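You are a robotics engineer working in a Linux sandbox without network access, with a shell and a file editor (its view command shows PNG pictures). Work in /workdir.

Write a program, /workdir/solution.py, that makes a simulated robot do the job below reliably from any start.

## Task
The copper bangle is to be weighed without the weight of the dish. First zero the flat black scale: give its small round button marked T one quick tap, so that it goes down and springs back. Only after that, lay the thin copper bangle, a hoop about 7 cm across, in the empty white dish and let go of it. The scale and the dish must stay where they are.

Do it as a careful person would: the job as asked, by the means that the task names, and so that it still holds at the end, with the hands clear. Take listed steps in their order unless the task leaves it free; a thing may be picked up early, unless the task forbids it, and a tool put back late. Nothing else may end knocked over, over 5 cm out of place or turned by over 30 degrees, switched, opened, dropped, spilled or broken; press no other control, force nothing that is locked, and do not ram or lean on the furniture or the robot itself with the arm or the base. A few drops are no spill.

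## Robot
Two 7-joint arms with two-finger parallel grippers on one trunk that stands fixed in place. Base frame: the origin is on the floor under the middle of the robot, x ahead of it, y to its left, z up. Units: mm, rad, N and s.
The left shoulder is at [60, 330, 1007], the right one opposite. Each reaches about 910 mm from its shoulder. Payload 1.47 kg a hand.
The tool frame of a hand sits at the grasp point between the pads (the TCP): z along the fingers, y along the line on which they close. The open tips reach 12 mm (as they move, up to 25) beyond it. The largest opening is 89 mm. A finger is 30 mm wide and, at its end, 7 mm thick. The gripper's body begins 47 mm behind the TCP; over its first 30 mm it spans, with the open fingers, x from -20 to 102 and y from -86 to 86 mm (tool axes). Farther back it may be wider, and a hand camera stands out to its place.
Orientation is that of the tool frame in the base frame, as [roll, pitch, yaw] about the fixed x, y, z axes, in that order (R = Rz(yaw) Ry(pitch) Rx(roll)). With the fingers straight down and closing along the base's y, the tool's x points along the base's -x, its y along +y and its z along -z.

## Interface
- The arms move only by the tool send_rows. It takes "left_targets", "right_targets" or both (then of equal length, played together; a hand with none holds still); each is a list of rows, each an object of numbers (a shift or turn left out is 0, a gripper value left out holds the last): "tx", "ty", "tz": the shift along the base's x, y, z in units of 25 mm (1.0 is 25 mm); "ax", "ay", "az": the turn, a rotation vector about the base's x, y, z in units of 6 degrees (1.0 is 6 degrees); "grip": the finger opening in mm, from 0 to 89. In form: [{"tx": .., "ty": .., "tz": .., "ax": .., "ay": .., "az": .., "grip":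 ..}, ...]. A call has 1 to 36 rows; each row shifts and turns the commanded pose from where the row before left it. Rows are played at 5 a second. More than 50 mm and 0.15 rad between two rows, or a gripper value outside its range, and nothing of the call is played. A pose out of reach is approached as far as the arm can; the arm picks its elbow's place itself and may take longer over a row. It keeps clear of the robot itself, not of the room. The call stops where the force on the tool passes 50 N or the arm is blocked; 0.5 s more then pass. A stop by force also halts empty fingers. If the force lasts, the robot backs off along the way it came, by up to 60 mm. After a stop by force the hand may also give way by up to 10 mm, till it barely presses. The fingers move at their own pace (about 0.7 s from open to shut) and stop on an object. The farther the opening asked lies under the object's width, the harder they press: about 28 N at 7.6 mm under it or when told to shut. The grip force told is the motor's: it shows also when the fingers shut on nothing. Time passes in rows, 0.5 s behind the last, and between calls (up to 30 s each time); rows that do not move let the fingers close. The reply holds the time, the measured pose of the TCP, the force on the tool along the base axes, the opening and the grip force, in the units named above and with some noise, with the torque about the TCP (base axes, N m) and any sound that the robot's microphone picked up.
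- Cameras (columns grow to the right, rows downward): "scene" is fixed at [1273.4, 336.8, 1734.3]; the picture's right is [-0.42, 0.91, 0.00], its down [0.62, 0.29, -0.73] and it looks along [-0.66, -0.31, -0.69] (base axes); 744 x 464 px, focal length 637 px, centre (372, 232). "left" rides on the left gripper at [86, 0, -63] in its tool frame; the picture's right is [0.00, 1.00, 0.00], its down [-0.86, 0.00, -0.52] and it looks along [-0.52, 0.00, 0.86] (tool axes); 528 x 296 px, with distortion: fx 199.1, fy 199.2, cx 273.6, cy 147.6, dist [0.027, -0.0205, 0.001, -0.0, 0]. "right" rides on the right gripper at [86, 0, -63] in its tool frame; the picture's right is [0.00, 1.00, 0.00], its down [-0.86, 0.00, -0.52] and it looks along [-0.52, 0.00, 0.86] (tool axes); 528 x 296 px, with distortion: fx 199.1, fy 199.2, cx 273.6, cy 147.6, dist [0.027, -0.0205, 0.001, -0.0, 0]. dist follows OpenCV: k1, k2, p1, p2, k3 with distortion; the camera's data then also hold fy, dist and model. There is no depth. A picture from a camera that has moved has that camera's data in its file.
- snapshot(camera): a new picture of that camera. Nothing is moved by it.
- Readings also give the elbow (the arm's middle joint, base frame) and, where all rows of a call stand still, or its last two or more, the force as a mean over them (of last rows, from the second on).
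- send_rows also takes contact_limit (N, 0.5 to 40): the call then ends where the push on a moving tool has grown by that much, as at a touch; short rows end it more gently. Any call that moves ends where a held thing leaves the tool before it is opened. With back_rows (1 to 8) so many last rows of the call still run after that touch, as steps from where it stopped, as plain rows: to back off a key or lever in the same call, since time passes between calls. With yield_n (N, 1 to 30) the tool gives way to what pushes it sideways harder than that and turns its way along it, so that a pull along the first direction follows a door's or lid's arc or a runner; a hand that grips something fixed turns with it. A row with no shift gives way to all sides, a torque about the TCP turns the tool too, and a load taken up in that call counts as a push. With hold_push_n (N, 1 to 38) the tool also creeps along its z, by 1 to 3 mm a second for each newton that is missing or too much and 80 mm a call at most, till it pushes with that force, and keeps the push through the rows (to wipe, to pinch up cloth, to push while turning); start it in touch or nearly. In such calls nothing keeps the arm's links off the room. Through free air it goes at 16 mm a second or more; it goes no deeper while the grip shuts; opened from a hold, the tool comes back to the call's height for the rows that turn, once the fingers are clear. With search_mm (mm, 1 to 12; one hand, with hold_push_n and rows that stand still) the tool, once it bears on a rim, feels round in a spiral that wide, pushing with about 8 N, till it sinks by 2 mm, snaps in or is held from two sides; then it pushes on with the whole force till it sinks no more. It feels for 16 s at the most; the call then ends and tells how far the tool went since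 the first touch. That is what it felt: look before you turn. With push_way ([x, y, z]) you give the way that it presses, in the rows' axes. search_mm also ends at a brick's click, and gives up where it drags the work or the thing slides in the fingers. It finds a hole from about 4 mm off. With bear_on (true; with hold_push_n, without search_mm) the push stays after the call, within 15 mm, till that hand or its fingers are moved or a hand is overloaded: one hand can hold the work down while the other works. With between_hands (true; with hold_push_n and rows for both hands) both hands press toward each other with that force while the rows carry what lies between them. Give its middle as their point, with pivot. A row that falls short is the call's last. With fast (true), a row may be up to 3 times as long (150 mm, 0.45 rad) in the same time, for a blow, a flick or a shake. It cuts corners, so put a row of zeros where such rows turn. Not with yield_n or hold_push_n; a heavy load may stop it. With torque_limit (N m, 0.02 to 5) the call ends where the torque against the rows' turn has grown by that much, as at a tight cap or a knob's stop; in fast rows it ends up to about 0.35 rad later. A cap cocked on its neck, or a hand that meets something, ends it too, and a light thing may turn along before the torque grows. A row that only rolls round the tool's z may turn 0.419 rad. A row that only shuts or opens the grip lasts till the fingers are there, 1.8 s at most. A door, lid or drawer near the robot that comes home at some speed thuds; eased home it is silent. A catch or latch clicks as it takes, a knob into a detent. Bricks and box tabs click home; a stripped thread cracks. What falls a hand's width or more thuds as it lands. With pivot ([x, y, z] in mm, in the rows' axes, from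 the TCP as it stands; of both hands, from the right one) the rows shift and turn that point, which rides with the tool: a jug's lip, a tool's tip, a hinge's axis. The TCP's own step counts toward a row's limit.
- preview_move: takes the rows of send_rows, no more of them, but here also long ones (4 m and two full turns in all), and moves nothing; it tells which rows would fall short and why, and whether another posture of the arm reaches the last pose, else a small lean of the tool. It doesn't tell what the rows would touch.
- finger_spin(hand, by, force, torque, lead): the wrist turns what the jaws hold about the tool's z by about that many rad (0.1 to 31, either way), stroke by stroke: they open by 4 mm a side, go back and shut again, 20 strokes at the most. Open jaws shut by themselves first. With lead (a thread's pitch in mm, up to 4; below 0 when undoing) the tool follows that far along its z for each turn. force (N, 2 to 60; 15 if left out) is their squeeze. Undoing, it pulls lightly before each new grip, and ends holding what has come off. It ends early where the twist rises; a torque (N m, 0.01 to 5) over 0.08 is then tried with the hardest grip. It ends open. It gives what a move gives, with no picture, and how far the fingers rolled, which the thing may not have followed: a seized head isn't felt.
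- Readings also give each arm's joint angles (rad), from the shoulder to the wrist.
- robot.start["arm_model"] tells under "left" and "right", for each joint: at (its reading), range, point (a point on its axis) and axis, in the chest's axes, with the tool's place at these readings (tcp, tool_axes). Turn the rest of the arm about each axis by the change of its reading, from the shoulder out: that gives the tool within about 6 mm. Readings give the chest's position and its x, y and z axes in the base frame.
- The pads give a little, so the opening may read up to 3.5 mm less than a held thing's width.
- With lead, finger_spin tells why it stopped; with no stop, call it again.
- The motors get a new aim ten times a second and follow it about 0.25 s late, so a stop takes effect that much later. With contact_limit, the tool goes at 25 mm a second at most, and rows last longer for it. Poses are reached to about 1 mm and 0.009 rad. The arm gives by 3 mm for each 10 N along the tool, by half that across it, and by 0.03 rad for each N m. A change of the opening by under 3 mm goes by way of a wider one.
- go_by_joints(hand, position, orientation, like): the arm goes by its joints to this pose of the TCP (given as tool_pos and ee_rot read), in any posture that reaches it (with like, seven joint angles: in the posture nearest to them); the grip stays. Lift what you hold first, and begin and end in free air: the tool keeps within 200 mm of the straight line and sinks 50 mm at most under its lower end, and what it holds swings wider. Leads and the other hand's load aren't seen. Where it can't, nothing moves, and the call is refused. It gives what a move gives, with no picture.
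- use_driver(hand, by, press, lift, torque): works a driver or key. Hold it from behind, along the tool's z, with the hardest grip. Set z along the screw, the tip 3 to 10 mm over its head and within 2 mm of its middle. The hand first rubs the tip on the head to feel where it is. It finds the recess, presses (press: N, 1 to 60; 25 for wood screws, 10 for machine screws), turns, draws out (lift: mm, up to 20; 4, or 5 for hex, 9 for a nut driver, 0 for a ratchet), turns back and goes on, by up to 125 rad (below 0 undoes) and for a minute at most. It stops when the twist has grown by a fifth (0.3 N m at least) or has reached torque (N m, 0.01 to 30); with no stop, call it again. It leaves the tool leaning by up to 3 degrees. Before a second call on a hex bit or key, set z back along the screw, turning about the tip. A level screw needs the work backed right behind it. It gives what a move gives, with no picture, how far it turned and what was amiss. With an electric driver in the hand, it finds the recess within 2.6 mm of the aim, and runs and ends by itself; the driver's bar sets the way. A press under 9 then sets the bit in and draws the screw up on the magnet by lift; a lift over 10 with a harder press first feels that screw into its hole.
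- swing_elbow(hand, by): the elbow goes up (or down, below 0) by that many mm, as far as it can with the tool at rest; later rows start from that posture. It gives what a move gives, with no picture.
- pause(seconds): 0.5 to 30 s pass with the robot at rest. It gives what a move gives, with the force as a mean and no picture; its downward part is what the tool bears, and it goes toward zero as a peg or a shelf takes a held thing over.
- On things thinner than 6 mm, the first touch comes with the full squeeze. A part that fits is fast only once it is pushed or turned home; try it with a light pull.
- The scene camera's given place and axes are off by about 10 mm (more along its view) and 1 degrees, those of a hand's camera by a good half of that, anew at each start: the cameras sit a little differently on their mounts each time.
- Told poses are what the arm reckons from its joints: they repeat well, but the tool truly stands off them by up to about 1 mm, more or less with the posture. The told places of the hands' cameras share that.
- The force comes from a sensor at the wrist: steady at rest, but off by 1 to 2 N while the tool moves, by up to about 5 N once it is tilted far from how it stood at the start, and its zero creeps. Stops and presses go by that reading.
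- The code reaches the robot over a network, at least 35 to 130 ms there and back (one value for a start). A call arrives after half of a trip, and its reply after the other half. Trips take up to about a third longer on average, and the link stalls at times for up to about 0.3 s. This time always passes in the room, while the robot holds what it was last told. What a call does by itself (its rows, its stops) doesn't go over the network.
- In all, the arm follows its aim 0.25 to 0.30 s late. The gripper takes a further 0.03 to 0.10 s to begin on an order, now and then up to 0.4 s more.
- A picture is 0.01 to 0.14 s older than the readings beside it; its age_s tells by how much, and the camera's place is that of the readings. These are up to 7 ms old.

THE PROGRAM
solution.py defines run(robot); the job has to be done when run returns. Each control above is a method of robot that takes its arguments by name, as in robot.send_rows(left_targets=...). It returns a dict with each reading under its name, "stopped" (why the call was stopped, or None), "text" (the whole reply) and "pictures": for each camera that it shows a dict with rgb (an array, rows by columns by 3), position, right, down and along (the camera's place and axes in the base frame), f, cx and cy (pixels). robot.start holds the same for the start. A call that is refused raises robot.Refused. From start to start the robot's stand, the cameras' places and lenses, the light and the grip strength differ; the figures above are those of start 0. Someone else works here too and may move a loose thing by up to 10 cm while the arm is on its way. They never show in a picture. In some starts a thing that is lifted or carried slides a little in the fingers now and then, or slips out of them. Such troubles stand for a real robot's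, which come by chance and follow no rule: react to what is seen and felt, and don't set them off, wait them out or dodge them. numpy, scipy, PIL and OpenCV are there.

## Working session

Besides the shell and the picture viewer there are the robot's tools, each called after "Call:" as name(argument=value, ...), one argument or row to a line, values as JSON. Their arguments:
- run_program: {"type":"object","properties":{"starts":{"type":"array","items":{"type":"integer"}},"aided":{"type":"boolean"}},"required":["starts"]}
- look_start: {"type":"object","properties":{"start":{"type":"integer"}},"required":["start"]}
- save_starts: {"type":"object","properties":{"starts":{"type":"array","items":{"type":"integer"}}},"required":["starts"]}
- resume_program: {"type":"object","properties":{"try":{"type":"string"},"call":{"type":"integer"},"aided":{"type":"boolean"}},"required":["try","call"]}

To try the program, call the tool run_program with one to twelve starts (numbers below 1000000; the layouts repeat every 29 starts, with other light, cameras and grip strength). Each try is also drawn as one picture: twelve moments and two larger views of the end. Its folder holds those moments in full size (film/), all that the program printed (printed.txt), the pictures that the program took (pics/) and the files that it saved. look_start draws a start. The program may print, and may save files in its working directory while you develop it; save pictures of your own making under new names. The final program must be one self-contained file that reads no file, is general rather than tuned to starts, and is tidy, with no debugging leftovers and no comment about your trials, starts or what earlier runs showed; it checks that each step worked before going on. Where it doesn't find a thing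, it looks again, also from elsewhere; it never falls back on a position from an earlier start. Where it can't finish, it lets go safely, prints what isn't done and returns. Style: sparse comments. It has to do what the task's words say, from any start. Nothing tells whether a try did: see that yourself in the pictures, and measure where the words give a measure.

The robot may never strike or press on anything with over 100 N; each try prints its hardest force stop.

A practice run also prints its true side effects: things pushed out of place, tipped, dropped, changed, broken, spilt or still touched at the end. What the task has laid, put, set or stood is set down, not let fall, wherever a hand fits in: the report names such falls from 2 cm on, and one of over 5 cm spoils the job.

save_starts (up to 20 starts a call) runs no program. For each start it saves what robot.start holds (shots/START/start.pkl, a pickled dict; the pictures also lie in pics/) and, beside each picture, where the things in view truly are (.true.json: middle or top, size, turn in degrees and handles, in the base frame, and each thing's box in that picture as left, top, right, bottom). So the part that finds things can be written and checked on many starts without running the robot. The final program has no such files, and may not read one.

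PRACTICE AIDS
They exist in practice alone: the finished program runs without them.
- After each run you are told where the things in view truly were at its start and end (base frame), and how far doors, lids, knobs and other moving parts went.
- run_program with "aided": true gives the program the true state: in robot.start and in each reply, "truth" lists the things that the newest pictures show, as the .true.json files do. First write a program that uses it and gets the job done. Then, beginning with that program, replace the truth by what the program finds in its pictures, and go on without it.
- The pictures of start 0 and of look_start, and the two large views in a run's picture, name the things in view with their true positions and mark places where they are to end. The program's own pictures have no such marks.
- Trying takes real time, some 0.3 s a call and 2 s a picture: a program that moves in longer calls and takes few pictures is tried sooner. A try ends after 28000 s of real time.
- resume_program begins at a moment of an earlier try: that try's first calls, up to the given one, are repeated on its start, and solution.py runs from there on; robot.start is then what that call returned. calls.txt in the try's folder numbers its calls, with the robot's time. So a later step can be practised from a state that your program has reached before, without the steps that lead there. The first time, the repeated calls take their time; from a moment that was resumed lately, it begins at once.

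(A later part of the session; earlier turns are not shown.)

View /workdir/pics/m0.png

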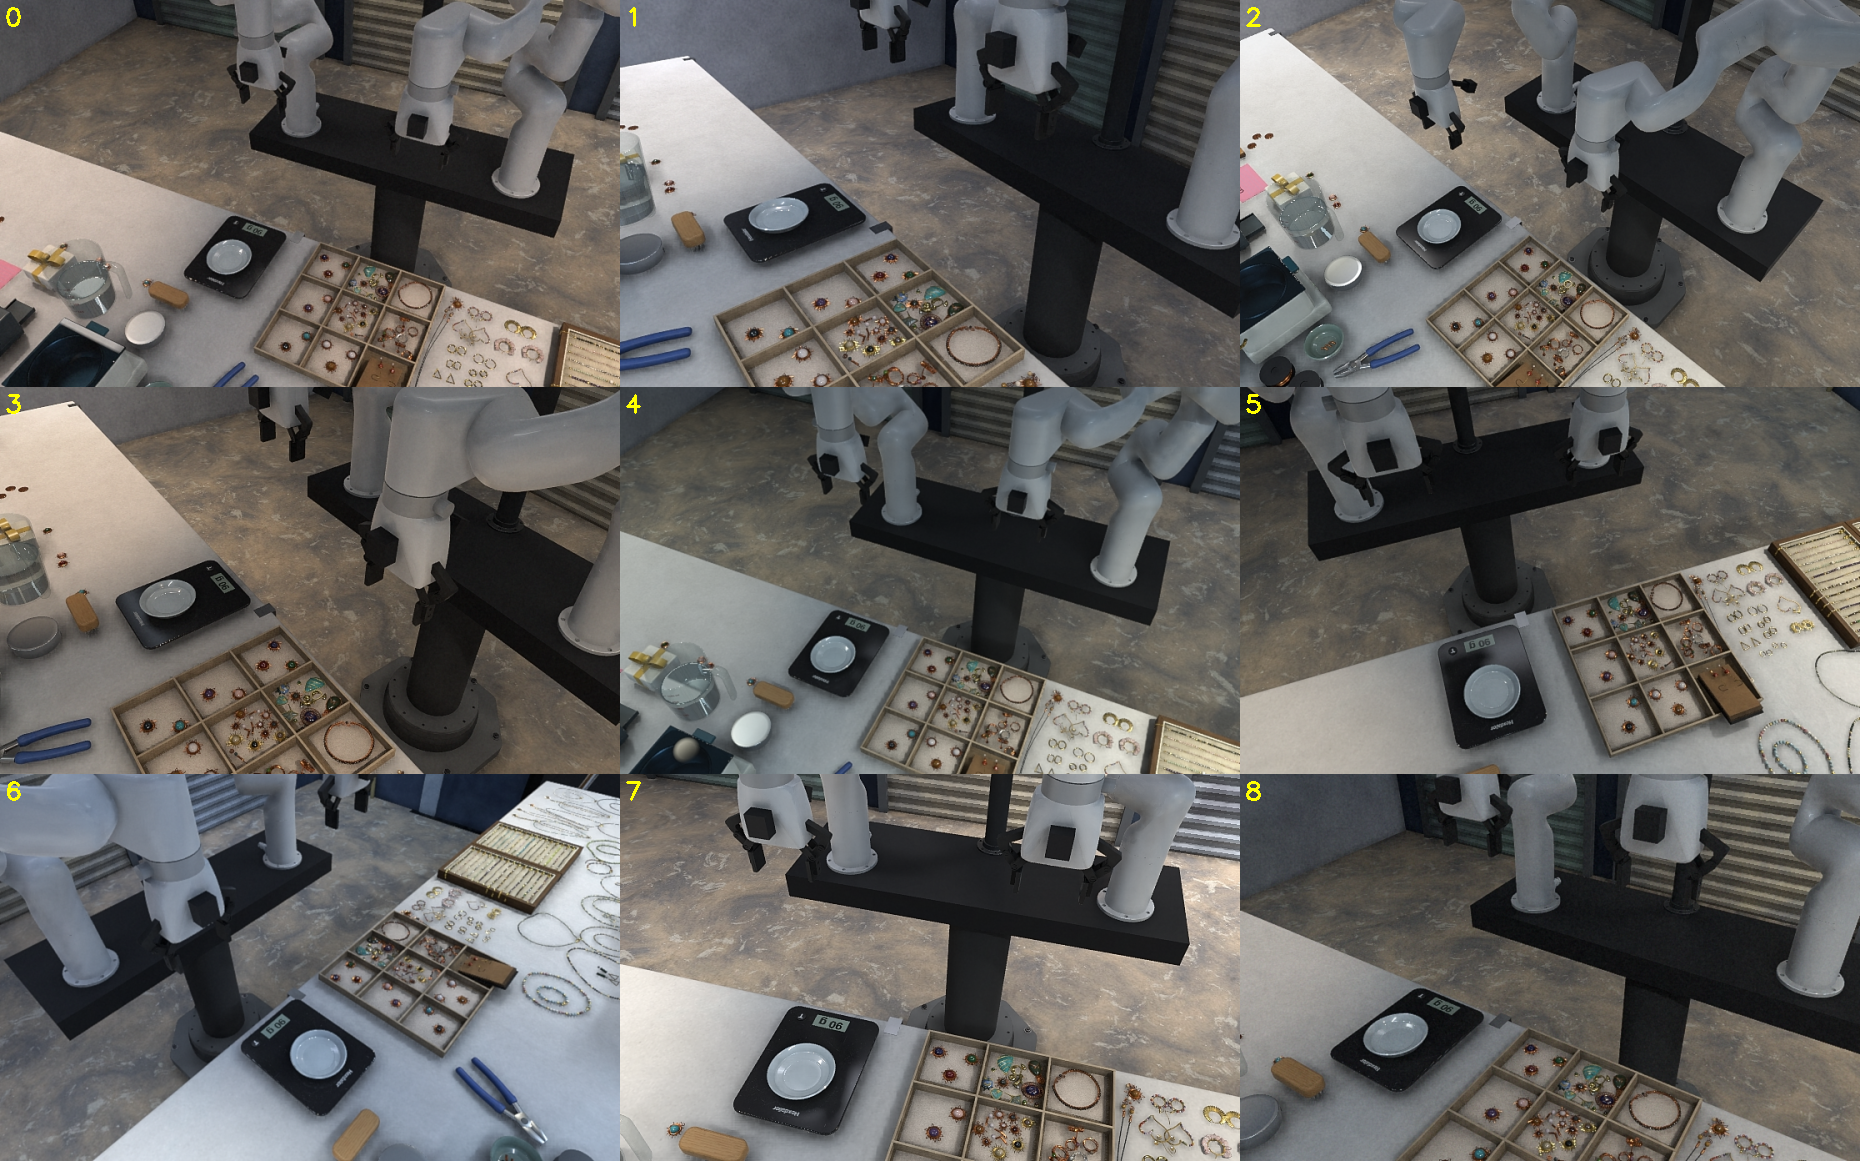

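```bash
cd /workdir; cat > mont2.py <<'E'
import pickle,numpy as np,cv2,sys
def load(s): return pickle.load(open(f'shots/{s}/start.pkl','rb'))
d=load(1)['pictures']['scene']['rgb']
cv2.imwrite('pics/z1.png',cv2.resize(d[190:464,100:520],None,fx=4,fy=4,interpolation=cv2.INTER_CUBIC)[...,::-1])
S=[1,2,3,7,21,36]
rows=[np.hstack([cv2.resize(load(s)['pictures'][c]['rgb'],None,fx=1.5,fy=1.5,interpolation=cv2.INTER_CUBIC) for c in ['right','left']]) for s in [2,21,10]]
cv2.imwrite('pics/z2.png',np.vstack(rows)[...,::-1])
E
python3 mont2.py
```

```text
(no output)
```

View /workdir/pics/z1.png

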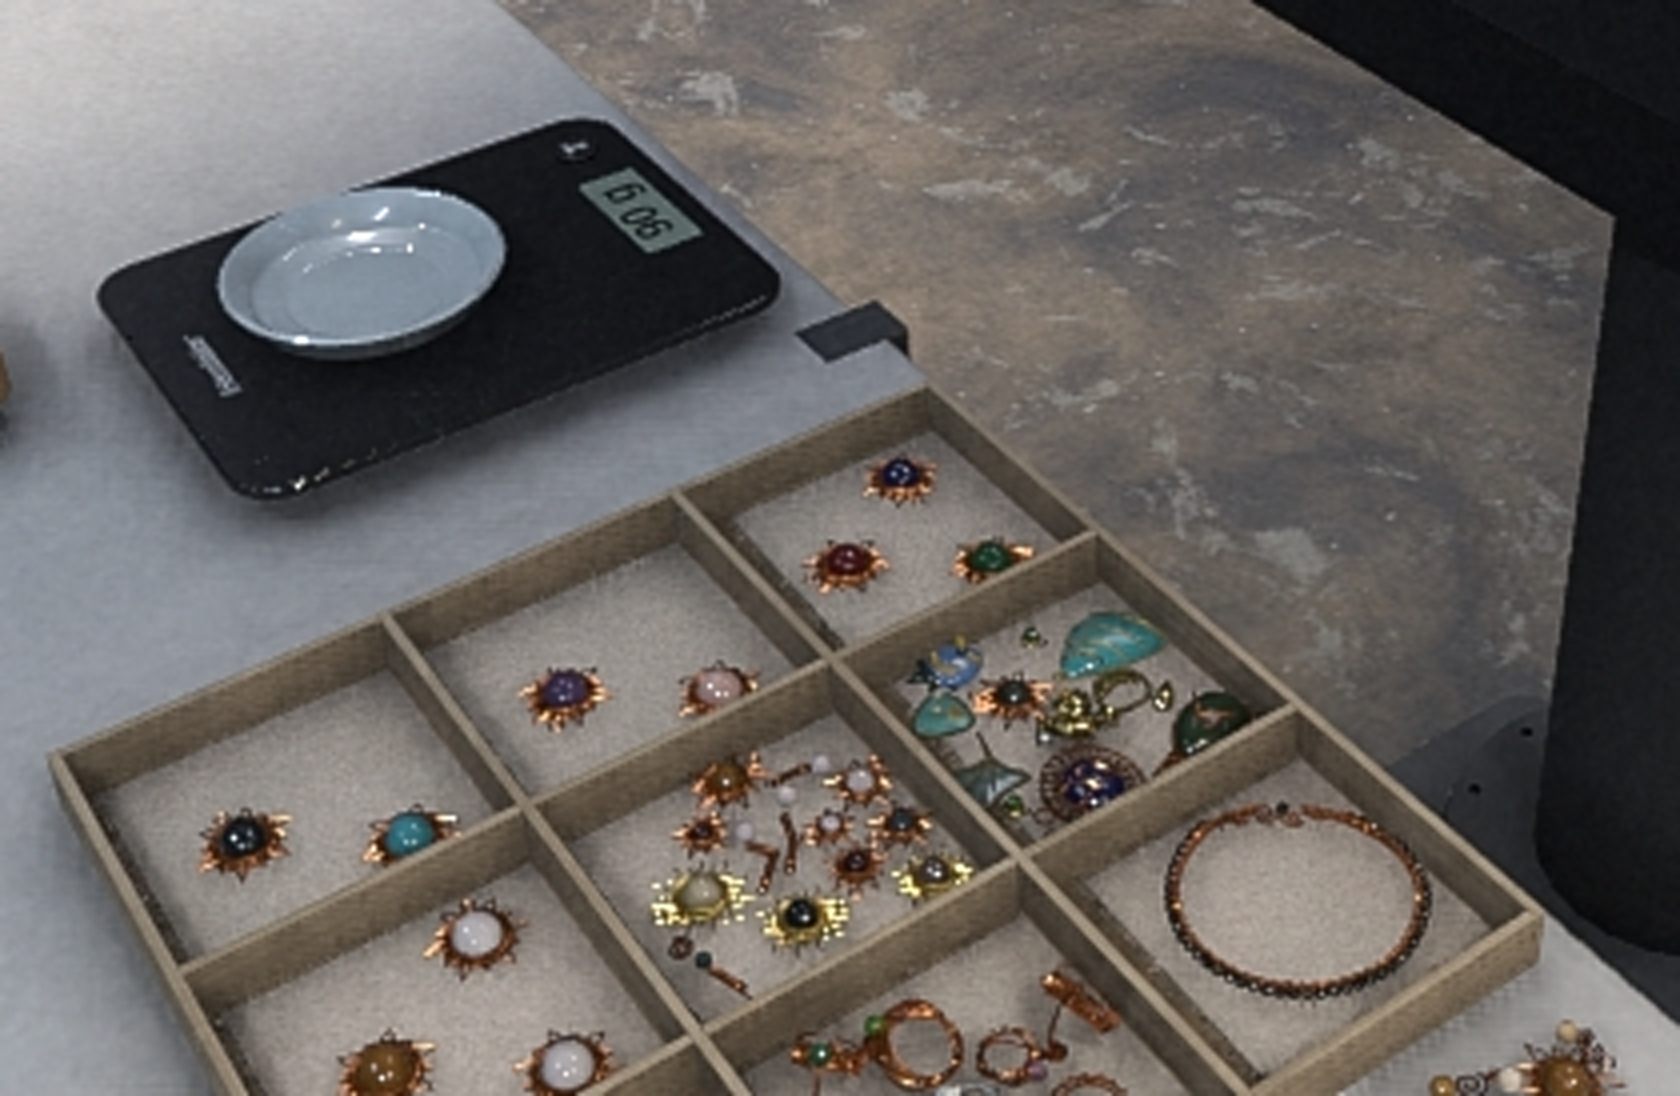

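View /workdir/pics/z2.png

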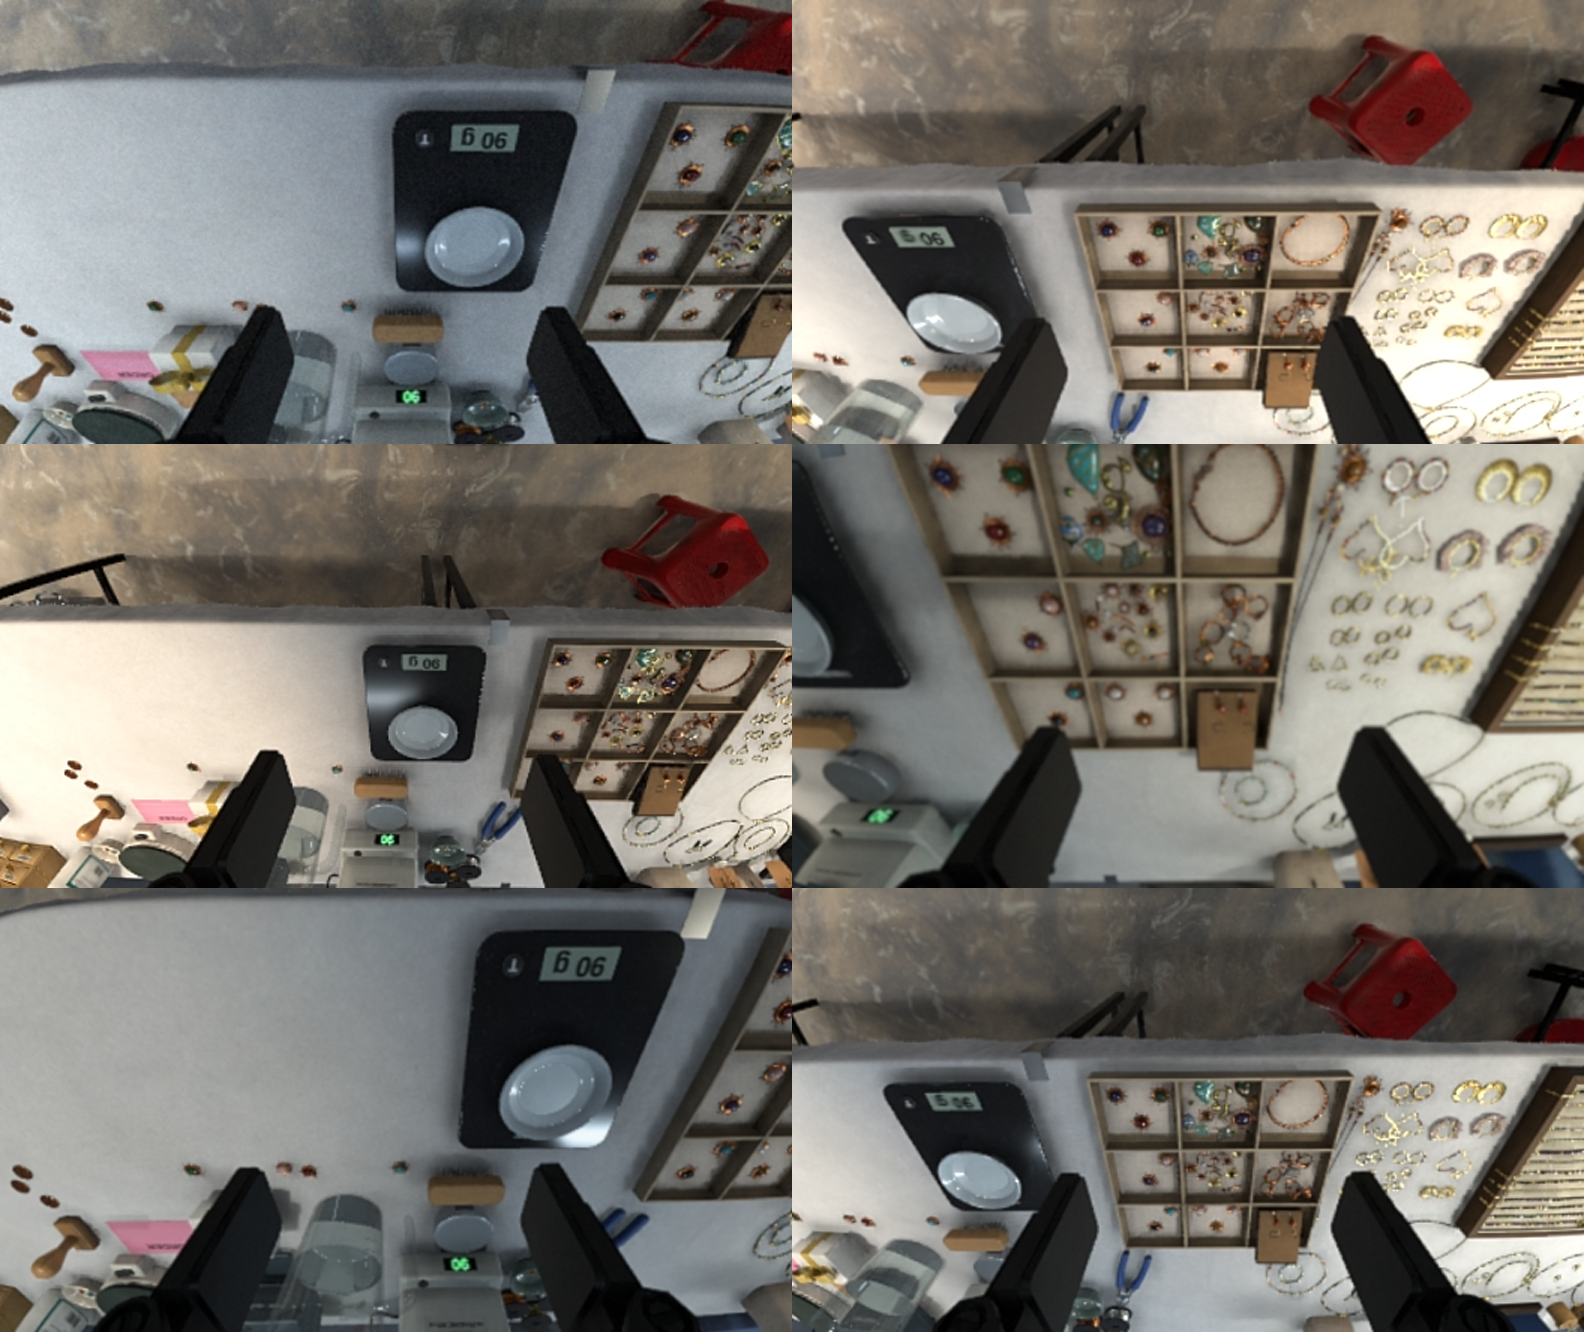

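```bash
cd /workdir; cat > kin.py <<'E'
import pickle,numpy as np
from scipy.spatial.transform import Rotation as Rot
from scipy.optimize import least_squares
d=pickle.load(open('shots/0/start.pkl','rb'))
def fk(m,q):
    R=np.eye(3);t=np.zeros(3)
    for a,p,dq in zip(m['axis'],m['point'],np.array(q)-m['at']):
        a=np.array(a);p=np.array(p);Q=Rot.from_rotvec(a/np.linalg.norm(a)*dq).as_matrix()
        t=t+R@(p-Q@p);R=R@Q
    return R@np.array(m['tcp'])+t+[0,0,1007],R@np.array(m['tool_axes']).T
if __name__=='__main__':
    m=d['arm_model']['left'];P=np.array(m['point'])
    print(np.linalg.norm(P[3]-P[1]),np.linalg.norm(P[5]-P[3]),P[6]-P[5],m['tcp']-P[6])
    lo,hi=np.array(m['range']).T
    D=np.diag([-1.,1,-1])
    for tilt in [0,5,10,15,20,25,30,40]:
        u=np.array([np.cos(-.7),np.sin(-.7),0]);R=Rot.from_rotvec(np.cross([0,0,-1],u)*np.radians(tilt)).as_matrix()@Rot.from_euler('z',50,degrees=True).as_matrix()@D
        q=np.array(m['at']);q[6]+=1;best=0
        for r in range(600,900,5):
            p=np.array([60,330,800])+u*r
            def f(q):
                a,b=fk(m,q);return np.r_[a-p,300*Rot.from_matrix(b@R.T).as_rotvec()]
            s=least_squares(f,q,bounds=(lo,hi));q=s.x
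            if np.abs(s.fun).max()<.5:best=r;qb=q
            else:break
        print(tilt,best,qb.round(2))
E
python3 kin.py
cat > solution.py <<'E'
import numpy as np, pickle
from scipy.spatial.transform import Rotation as Rot
DOWN=np.diag([-1.,1,-1])
def Rz(a): return Rot.from_euler('z',a,degrees=True).as_matrix()
class B:
    def __init__(s,robot): s.r=robot; s.last=robot.start; s.n=0
    def pose(s,h): return np.array(s.last[h+'_tool_pos']),Rot.from_euler('xyz',s.last[h+'_ee_rot']).as_matrix()
    def rows(s,h,rows,**k):
        r=s.r.send_rows(**{h+'_targets':rows},**k); s.last=r
        print(h,'t',r['t'],r[h+'_tool_pos'],r[h+'_ee_rot'],r[h+'_force'],r[h+'_gripper_width'],r[h+'_grasp_force'],r['stopped'],list(r.get('pictures',{})))
        return r
    def move(s,h,p,R=None,grip=None,step=40,**k):
        p0,R0=s.pose(h); d=np.array(p)-p0
        w=np.zeros(3) if R is None else Rot.from_matrix(R@R0.T).as_rotvec()
        n=int(max(1,np.ceil(np.linalg.norm(d)/step),np.ceil(np.linalg.norm(w)/.14)))
        row=dict(zip(['tx','ty','tz','ax','ay','az'],map(float,np.r_[d/n/25,np.degrees(w)/n/6])))
        if grip is not None: row['grip']=grip
        while n>0:
            r=s.rows(h,[row]*min(n,36),**k); n-=36
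            if r['stopped']: break
        return r
    def snap(s,c,name):
        r=s.r.snapshot(camera=c); pickle.dump(r,open(name+'.pkl','wb')); return r
def run(robot):
    b=B(robot)
    T={t['name']:t for t in robot.start['truth'] if 'centre' in t}
    bt=np.array(T['bench scale tare button']['handles'][0]); bg=np.array(T['copper bangle']['centre']); di=np.array(T['trinket dish']['centre'])
    r=b.move('right',bt+[90,40,130],DOWN,grip=0); print(r['text']); print(r.keys())
    b.snap('right','r1')
    b.move('right',bt+[30,0,50],DOWN); b.snap('right','r2')
    b.move('right',bt+[0,-90,40],DOWN)
    r=b.move('right',bt+[0,-90,-20],DOWN,step=1,contact_limit=3); print(r['text'])
    r=robot.pause(seconds=1); print(r['text']); b.last=r
    b.snap('scene','s1')
    b.move('right',bt+[0,-90,60],DOWN)
    b.move('right',bt+[0,0,60],DOWN)
    b.move('right',bt+[0,0,32],DOWN); b.snap('right','r3')
    back=[{'tz':.6}]*2
    r=b.rows('right',[{'tz':-.06}]*12+back,contact_limit=3,back_rows=2); print(r['text'])
    b.move('right',bt+[90,40,130],DOWN); b.snap('right','r4')
    b.move('right',di+[30,0,60],DOWN,grip=89); b.snap('right','r5')
    b.move('right',di+[-60,0,60],DOWN); b.snap('right','r6')
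    b.move('right',[420,-330,1000],DOWN)
    b.move('left',bg+[40,0,140],DOWN); b.snap('left','l1')
    b.move('left',bg+[40,0,60],DOWN); b.snap('left','l2')
    b.move('left',bg+[-10,0,60],DOWN); b.snap('left','l3')
    b.move('left',bg+[0,40,60],Rz(90)@DOWN); b.snap('left','l4')
    b.move('left',bg+[0,40,160],Rz(90)@DOWN,grip=16); b.snap('left','l5')
E
```

```text
297.70943888294846 351.1710409472854 [ 65.9 -37.5 -97.1] [  -0.3   -0.2 -149.8]
0 710 [ 0.8   1.11 -0.23  0.82  0.22  1.23 -1.65]
5 730 [ 0.81  1.11 -0.25  0.84  0.24  1.12 -1.66]
10 765 [ 0.67  1.3   0.11  0.52 -0.12  1.16 -1.54]
15 785 [ 0.72  1.32 -0.09  0.51  0.09  1.05 -1.59]
20 805 [ 0.7   1.4  -0.    0.4   0.    1.   -1.57]
25 820 [ 0.69  1.34  0.02  0.55 -0.02  0.82 -1.56]
30 835 [ 0.71  1.35 -0.02  0.57  0.03  0.7  -1.58]
40 860 [ 0.7   1.41 -0.01  0.57  0.02  0.47 -1.58]
```

Call:
run_program(
  starts=[0],
  aided=true,
)

```text
start 0: the program ran to its end; ended at 39 s after 31 calls; force stops 0; side effects: none; picture: runs/003_start0/film.png
truly, at the start (base frame, mm): bench scale tare button middle [534.0, -275.0, 769.0], slid to -0.0 (shut 0.0, open 2.0); copper bangle middle [547.0, 200.0, 756.0], turned -90.0 degrees; trinket dish top [648.0, -220.0, 775.0], turned -90.0 degrees; bench scale middle [620.0, -220.0, 759.0], turned -90.0 degrees; trinket dish middle [648.0, -220.0, 779.0], turned -90.0 degrees; green stone pendant middle [531.0, 135.0, 759.0], turned -90.0 degrees; turquoise shell pendant middle [530.0, 82.0, 757.0], turned -90.0 degrees; dolphin charm middle [536.0, 103.0, 756.0], turned -90.0 degrees; seahorse charm middle [559.0, 108.0, 758.0], turned -90.0 degrees; linen liner middle [552.0, 100.0, 753.0], turned -90.0 degrees; lapis pendant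 middle [572.0, 132.0, 758.0], turned -90.0 degrees; linen liner middle [552.0, 202.0, 754.0], turned -90.0 degrees; copper sun charm middle [566.0, 85.0, 758.0], turned -90.0 degrees; malachite sun pendant middle [535.0, 28.0, 758.0], turned -90.0 degrees; fish bead middle [576.0, 62.0, 757.0], turned -90.0 degrees; ray charm middle [594.0, 105.0, 755.0], turned -90.0 degrees
truly, at the end (base frame, mm): bench scale tare button middle [534.0, -275.0, 769.0], slid to -0.0 (shut 0.0, open 2.0); copper bangle middle [547.0, 200.0, 756.0], turned -90.0 degrees; trinket dish top [648.0, -220.0, 775.0], turned -90.0 degrees; bench scale middle [620.0, -220.0, 759.0], turned -90.0 degrees; trinket dish middle [648.0, -220.0, 779.0], turned -90.0 degrees; linen liner middle [552.0, 202.0, 754.0], turned -90.0 degrees; wide plain copper ring middle [627.0, 201.0, 765.0], turned -90.0 degrees; copper sun necklace middle [641.0, 284.0, 753.0], turned -90.0 degrees; wire heart earring middle [584.0, 318.0, 753.0], turned -90.0 degrees; jasper copper ring middle [640.0, 225.0, 757.0], turned -90.0 degrees; beaded ring earring middle [534.0, 328.0, 752.0], turned -90.0 degrees; green stone pendant middle [531.0, 135.0, 759.0], turned -90.0 degrees; amethyst copper ring middle [647.0, 198.0, 757.0], turned -90.0 degrees; garnet stone charm middle [592.0, 143.0, 757.0], turned -90.0 degrees; lapis pendant middle [572.0, 132.0, 758.0], turned -90.0 degrees; moonstone silver ring middle [666.0, 211.0, 757.0], turned -90.0 degrees
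truly, parts that move: bench scale tare button slides from 0 (shut) to 2 (open) mm: -0 at the start, -0 to -0 on the way, -0 at the end
, 1.346, -2.62]
left_elbow: [68.1, 348.0, 1304.0]
right_tool_pos: [534.6, -365.5, 774.5]
right_ee_rot: [-3.141, 0.0, 3.14]
right_force: [0.0, 0.0, 0.1]
right_mean force: [-0.04, -0.09, -0.01]
right_ft_torque: [0.02, 0.01, -0.01]
right_gripper_width: 0.0
right_grasp_force: 19.9
right_joint angles: [2.101, -0.609, -2.155, 2.171, -0.761, 0.761, -2.684]
right_elbow: [193.9, -473.0, 1230.9]
chest position: [-0.1, 0.1, 1006.7]
chest axes: [[1.0, 0.0, 0.0], [0.0, 1.0, 0.0], [0.0, 0.0, 1.0]]
right t 17.0 [532.8, -364.7, 830.9] [-3.141, 0.0, 3.138] [0.0, 0.1, 0.1] 0.0 19.7 None []
right t 18.3 [534.9, -274.9, 830.8] [-3.14, 0.0, 3.138] [0.1, 0.1, -0.2] 0.0 20.3 None []
right t 19.2 [534.3, -274.8, 802.7] [3.14, -0.001, -3.135] [-0.2, 0.5, 0.0] 0.0 19.9 None []
right t 23.0 [533.4, -275.2, 822.9] [3.142, 0.0, -3.135] [-0.2, -0.3, -0.1] 0.0 19.6 None []
t: 23.0
left_tool_pos: [441.0, 141.5, 1055.2]
left_ee_rot: [-3.14, -0.002, -3.135]
left_force: [0.2, -0.2, -0.2]
left_ft_torque: [0.01, 0.03, -0.01]
left_gripper_width: 88.8
left_grasp_force: 0.0
left_joint angles: [0.831, -0.194, -0.337, 1.981, -0.063, 1.346, -2.62]
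left_elbow: [67.9, 347.0, 1303.9]
right_tool_pos: [533.4, -275.2, 822.9]
right_ee_rot: [3.142, 0.0, -3.135]
right_force: [-0.2, -0.3, -0.1]
right_ft_torque: [0.05, -0.03, -0.01]
right_gripper_width: 0.0
right_grasp_force: 19.6
right_joint angles: [2.168, -0.539, -1.997, 2.161, -0.665, 0.859, -2.562]
right_elbow: [195.2, -442.9, 1247.0]
right joints allow a turn about the tool's z of: [5.934, -0.698]
a touch in row 10; it went on from row 13
chest position: [-0.1, 0.1, 1006.7]
chest axes: [[1.0, 0.0, 0.0], [0.0, 1.0, 0.0], [0.0, 0.0, 1.0]]
heard: click
right t 24.5 [625.4, -235.8, 900.1] [3.14, -0.002, 3.136] [0.1, -0.1, -0.2] 0.0 20.2 None []
right t 25.9 [677.4, -219.7, 839.6] [3.141, 0.0, -3.141] [0.1, 0.0, 0.3] 88.8 0.2 None []
right t 27.5 [587.8, -220.1, 838.6] [-3.141, 0.003, 3.141] [-0.2, 0.3, -0.2] 88.8 0.0 None []
right t 29.8 [419.7, -329.3, 1000.6] [3.14, 0.005, 3.141] [-0.4, 0.2, -0.5] 88.8 0.0 None []
left t 31.7 [587.0, 200.8, 896.7] [-3.14, -0.002, 3.14] [0.0, 0.0, 0.3] 88.8 0.2 None []
left t 33.2 [587.3, 199.0, 816.4] [3.14, 0.005, 3.142] [0.0, -0.3, 0.5] 88.8 0.0 None []
left t 34.4 [536.6, 200.1, 814.9] [-3.14, 0.0, 3.14] [0.0, -0.1, -0.1] 88.8 0.0 None []
left t 37.7 [548.2, 239.8, 816.8] [-3.141, -0.005, -1.564] [0.4, -0.3, 0.1] 88.8 0.0 None []
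left t 39.1 [545.8, 240.5, 916.3] [-3.142, 0.0, -1.575] [0.2, -0.2, 0.2] 15.6 0.1 None []
```

```bash
cd /workdir; ls -R runs/003_start0 | head -60; cat runs/003_start0/calls.txt; grep -v "^left_\|^right_\|^chest" runs/003_start0/printed.txt | cut -c1-600
```

```text
runs/003_start0:
calls.txt
film
film.png
l1.pkl
l2.pkl
l3.pkl
l4.pkl
l5.pkl
pics
printed.txt
r1.pkl
r2.pkl
r3.pkl
r4.pkl
r5.pkl
r6.pkl
s1.pkl
solution.py

runs/003_start0/film:
00_0s.png
01_5s.png
02_5s.png
03_13s.png
04_16s.png
05_16s.png
06_23s.png
07_23s.png
08_30s.png
09_38s.png
10_38s.png
11_39s.png

runs/003_start0/pics:
000_left.json
000_left.png
000_right.json
000_right.png
000_scene.json
000_scene.png
002_right.json
002_right.png
004_right.json
004_right.png
011_scene.json
011_scene.png
015_right.json
015_right.png
019_right.json
019_right.png
021_right.json
021_right.png
023_right.json
023_right.png
027_left.json
027_left.png
029_left.json
029_left.png
031_left.json
1 2.2 s send_rows
2 2.4 s snapshot
3 3.7 s send_rows
4 3.8 s snapshot
5 5.1 s send_rows
6 13.0 s send_rows
7 14.1 s send_rows
8 15.8 s pause
9 15.9 s snapshot
10 17.0 s send_rows
11 18.3 s send_rows
12 19.2 s send_rows
13 19.3 s snapshot
14 23.0 s send_rows
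15 24.5 s send_rows
16 24.7 s snapshot
17 25.9 s send_rows
18 26.1 s snapshot
19 27.5 s send_rows
20 27.7 s snapshot
21 29.8 s send_rows
22 31.7 s send_rows
23 31.9 s snapshot
24 33.2 s send_rows
25 33.3 s snapshot
26 34.4 s send_rows
27 34.6 s snapshot
28 37.7 s send_rows
29 37.8 s snapshot
30 39.1 s send_rows
31 39.3 s snapshot
right t 2.2 [624.2, -235.1, 901.1] [-3.141, 0.0, -3.14] [0.3, -0.2, 0.0] 0.0 20.0 None []
t: 2.2
right joints allow a turn about the tool's z of: [5.934, -0.698]
dict_keys(['stopped', 'text', 't', 'left_tool_pos', 'left_ee_rot', 'left_force', 'left_ft_torque', 'left_gripper_width', 'left_grasp_force', 'left_joint angles', 'left_elbow', 'right_tool_pos', 'right_ee_rot', 'right_force', 'right_ft_torque', 'right_gripper_width', 'right_grasp_force', 'right_joint angles', 'right_elbow', "right joints allow a turn about the tool's z of", 'chest position', 'chest axes', 'truth', 'pictures'])
right t 3.7 [563.3, -274.8, 821.6] [3.14, 0.002, -3.138] [-0.2, 0.1, -0.2] 0.0 20.2 None []
right t 5.1 [533.6, -364.5, 811.1] [3.14, 0.0, -3.141] [-1.0, 0.0, 0.2] 0.0 20.0 None []
right t 13.0 [534.5, -365.4, 774.6] [3.14, 0.0, 3.14] [0.3, 0.0, 0.0] 0.0 19.8 None []
right t 14.1 [534.5, -365.5, 774.5] [-3.141, 0.0, 3.14] [0.2, -0.2, -0.1] 0.0 19.9 stopped in row 2 (right hand): the force on the tool changed by as much as was asked; the commanded pose now lies on the row's line, as far along as the tool got []
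t: 14.1
right joints allow a turn about the tool's z of: [6.109, -0.524]
stopped in row 2 (right hand): the force on the tool changed by as much as was asked; the commanded pose now lies on the row's line, as far along as the tool got
t: 15.8
right t 17.0 [532.8, -364.7, 830.9] [-3.141, 0.0, 3.138] [0.0, 0.1, 0.1] 0.0 19.7 None []
right t 18.3 [534.9, -274.9, 830.8] [-3.14, 0.0, 3.138] [0.1, 0.1, -0.2] 0.0 20.3 None []
right t 19.2 [534.3, -274.8, 802.7] [3.14, -0.001, -3.135] [-0.2, 0.5, 0.0] 0.0 19.9 None []
right t 23.0 [533.4, -275.2, 822.9] [3.142, 0.0, -3.135] [-0.2, -0.3, -0.1] 0.0 19.6 None []
t: 23.0
right joints allow a turn about the tool's z of: [5.934, -0.698]
a touch in row 10; it went on from row 13
heard: click
right t 24.5 [625.4, -235.8, 900.1] [3.14, -0.002, 3.136] [0.1, -0.1, -0.2] 0.0 20.2 None []
right t 25.9 [677.4, -219.7, 839.6] [3.141, 0.0, -3.141] [0.1, 0.0, 0.3] 88.8 0.2 None []
right t 27.5 [587.8, -220.1, 838.6] [-3.141, 0.003, 3.141] [-0.2, 0.3, -0.2] 88.8 0.0 None []
right t 29.8 [419.7, -329.3, 1000.6] [3.14, 0.005, 3.141] [-0.4, 0.2, -0.5] 88.8 0.0 None []
left t 31.7 [587.0, 200.8, 896.7] [-3.14, -0.002, 3.14] [0.0, 0.0, 0.3] 88.8 0.2 None []
left t 33.2 [587.3, 199.0, 816.4] [3.14, 0.005, 3.142] [0.0, -0.3, 0.5] 88.8 0.0 None []
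left t 34.4 [536.6, 200.1, 814.9] [-3.14, 0.0, 3.14] [0.0, -0.1, -0.1] 88.8 0.0 None []
left t 37.7 [548.2, 239.8, 816.8] [-3.141, -0.005, -1.564] [0.4, -0.3, 0.1] 88.8 0.0 None []
left t 39.1 [545.8, 240.5, 916.3] [-3.142, 0.0, -1.575] [0.2, -0.2, 0.2] 15.6 0.1 None []
```

View /workdir/runs/003_start0/film.png

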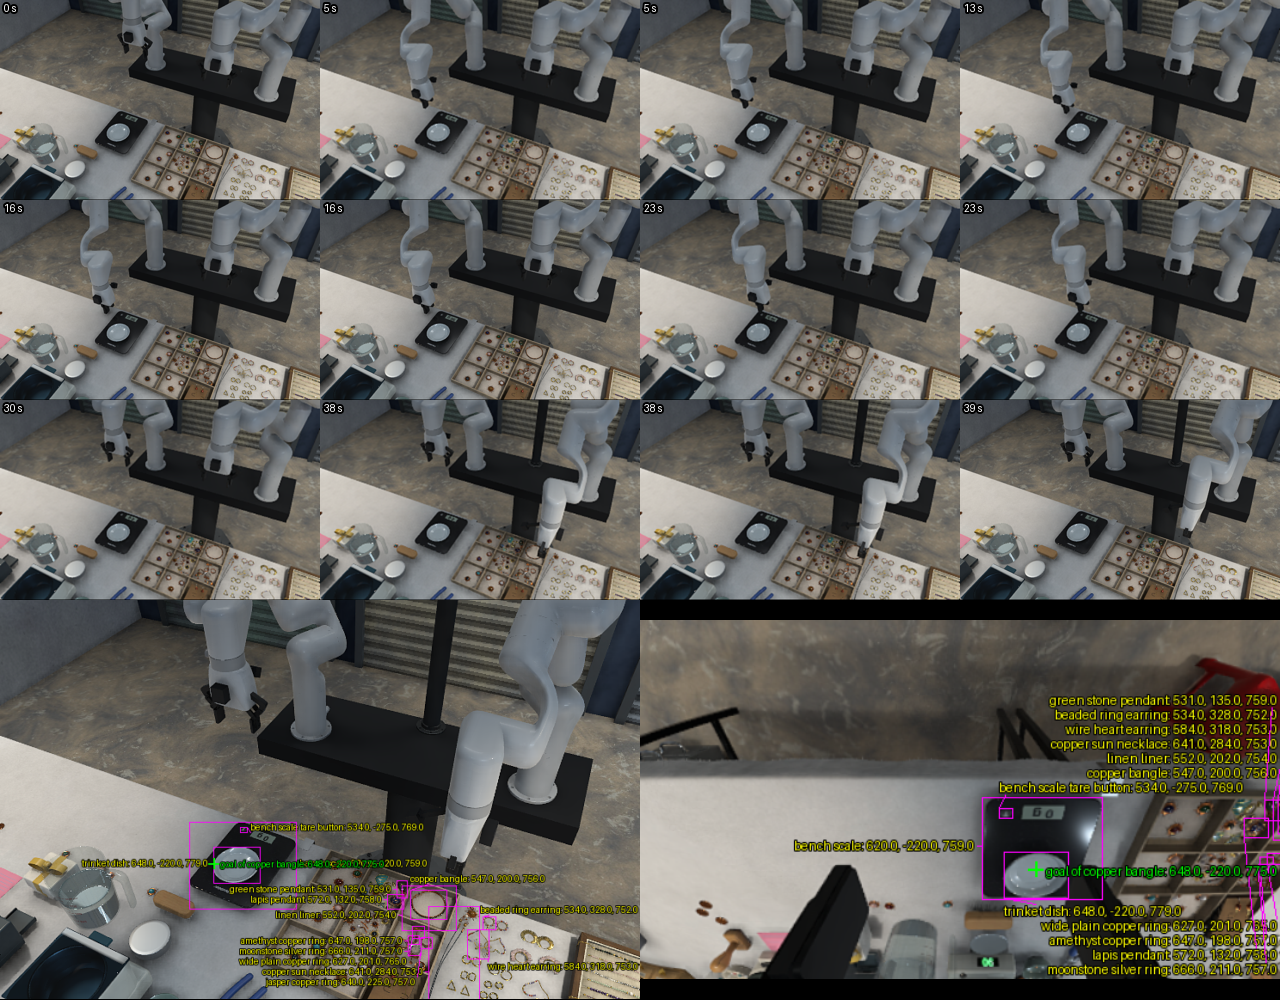

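```bash
cd /workdir; cat > v.py <<'E'
import pickle,numpy as np,cv2,sys
R='runs/003_start0/'
def im(n):
    r=pickle.load(open(R+n+'.pkl','rb'));return cv2.resize(list(r['pictures'].values())[0]['rgb'],None,fx=1.8,fy=1.8,interpolation=cv2.INTER_CUBIC)
cv2.imwrite('pics/a.png',np.vstack([np.hstack([im(a),im(b)]) for a,b in [('r1','r2'),('r3','r4'),('r5','r6')]])[...,::-1])
cv2.imwrite('pics/b.png',np.vstack([np.hstack([im(a),im(b)]) for a,b in [('l1','l2'),('l3','l4'),('l5','l5')]])[...,::-1])
print(pickle.load(open(R+'l2.pkl','rb'))['text'])
print(pickle.load(open(R+'l2.pkl','rb')).keys())
E
python3 v.py
```

```text
taken
dict_keys(['stopped', 'text', 'taken', 'truth', 'pictures'])
```

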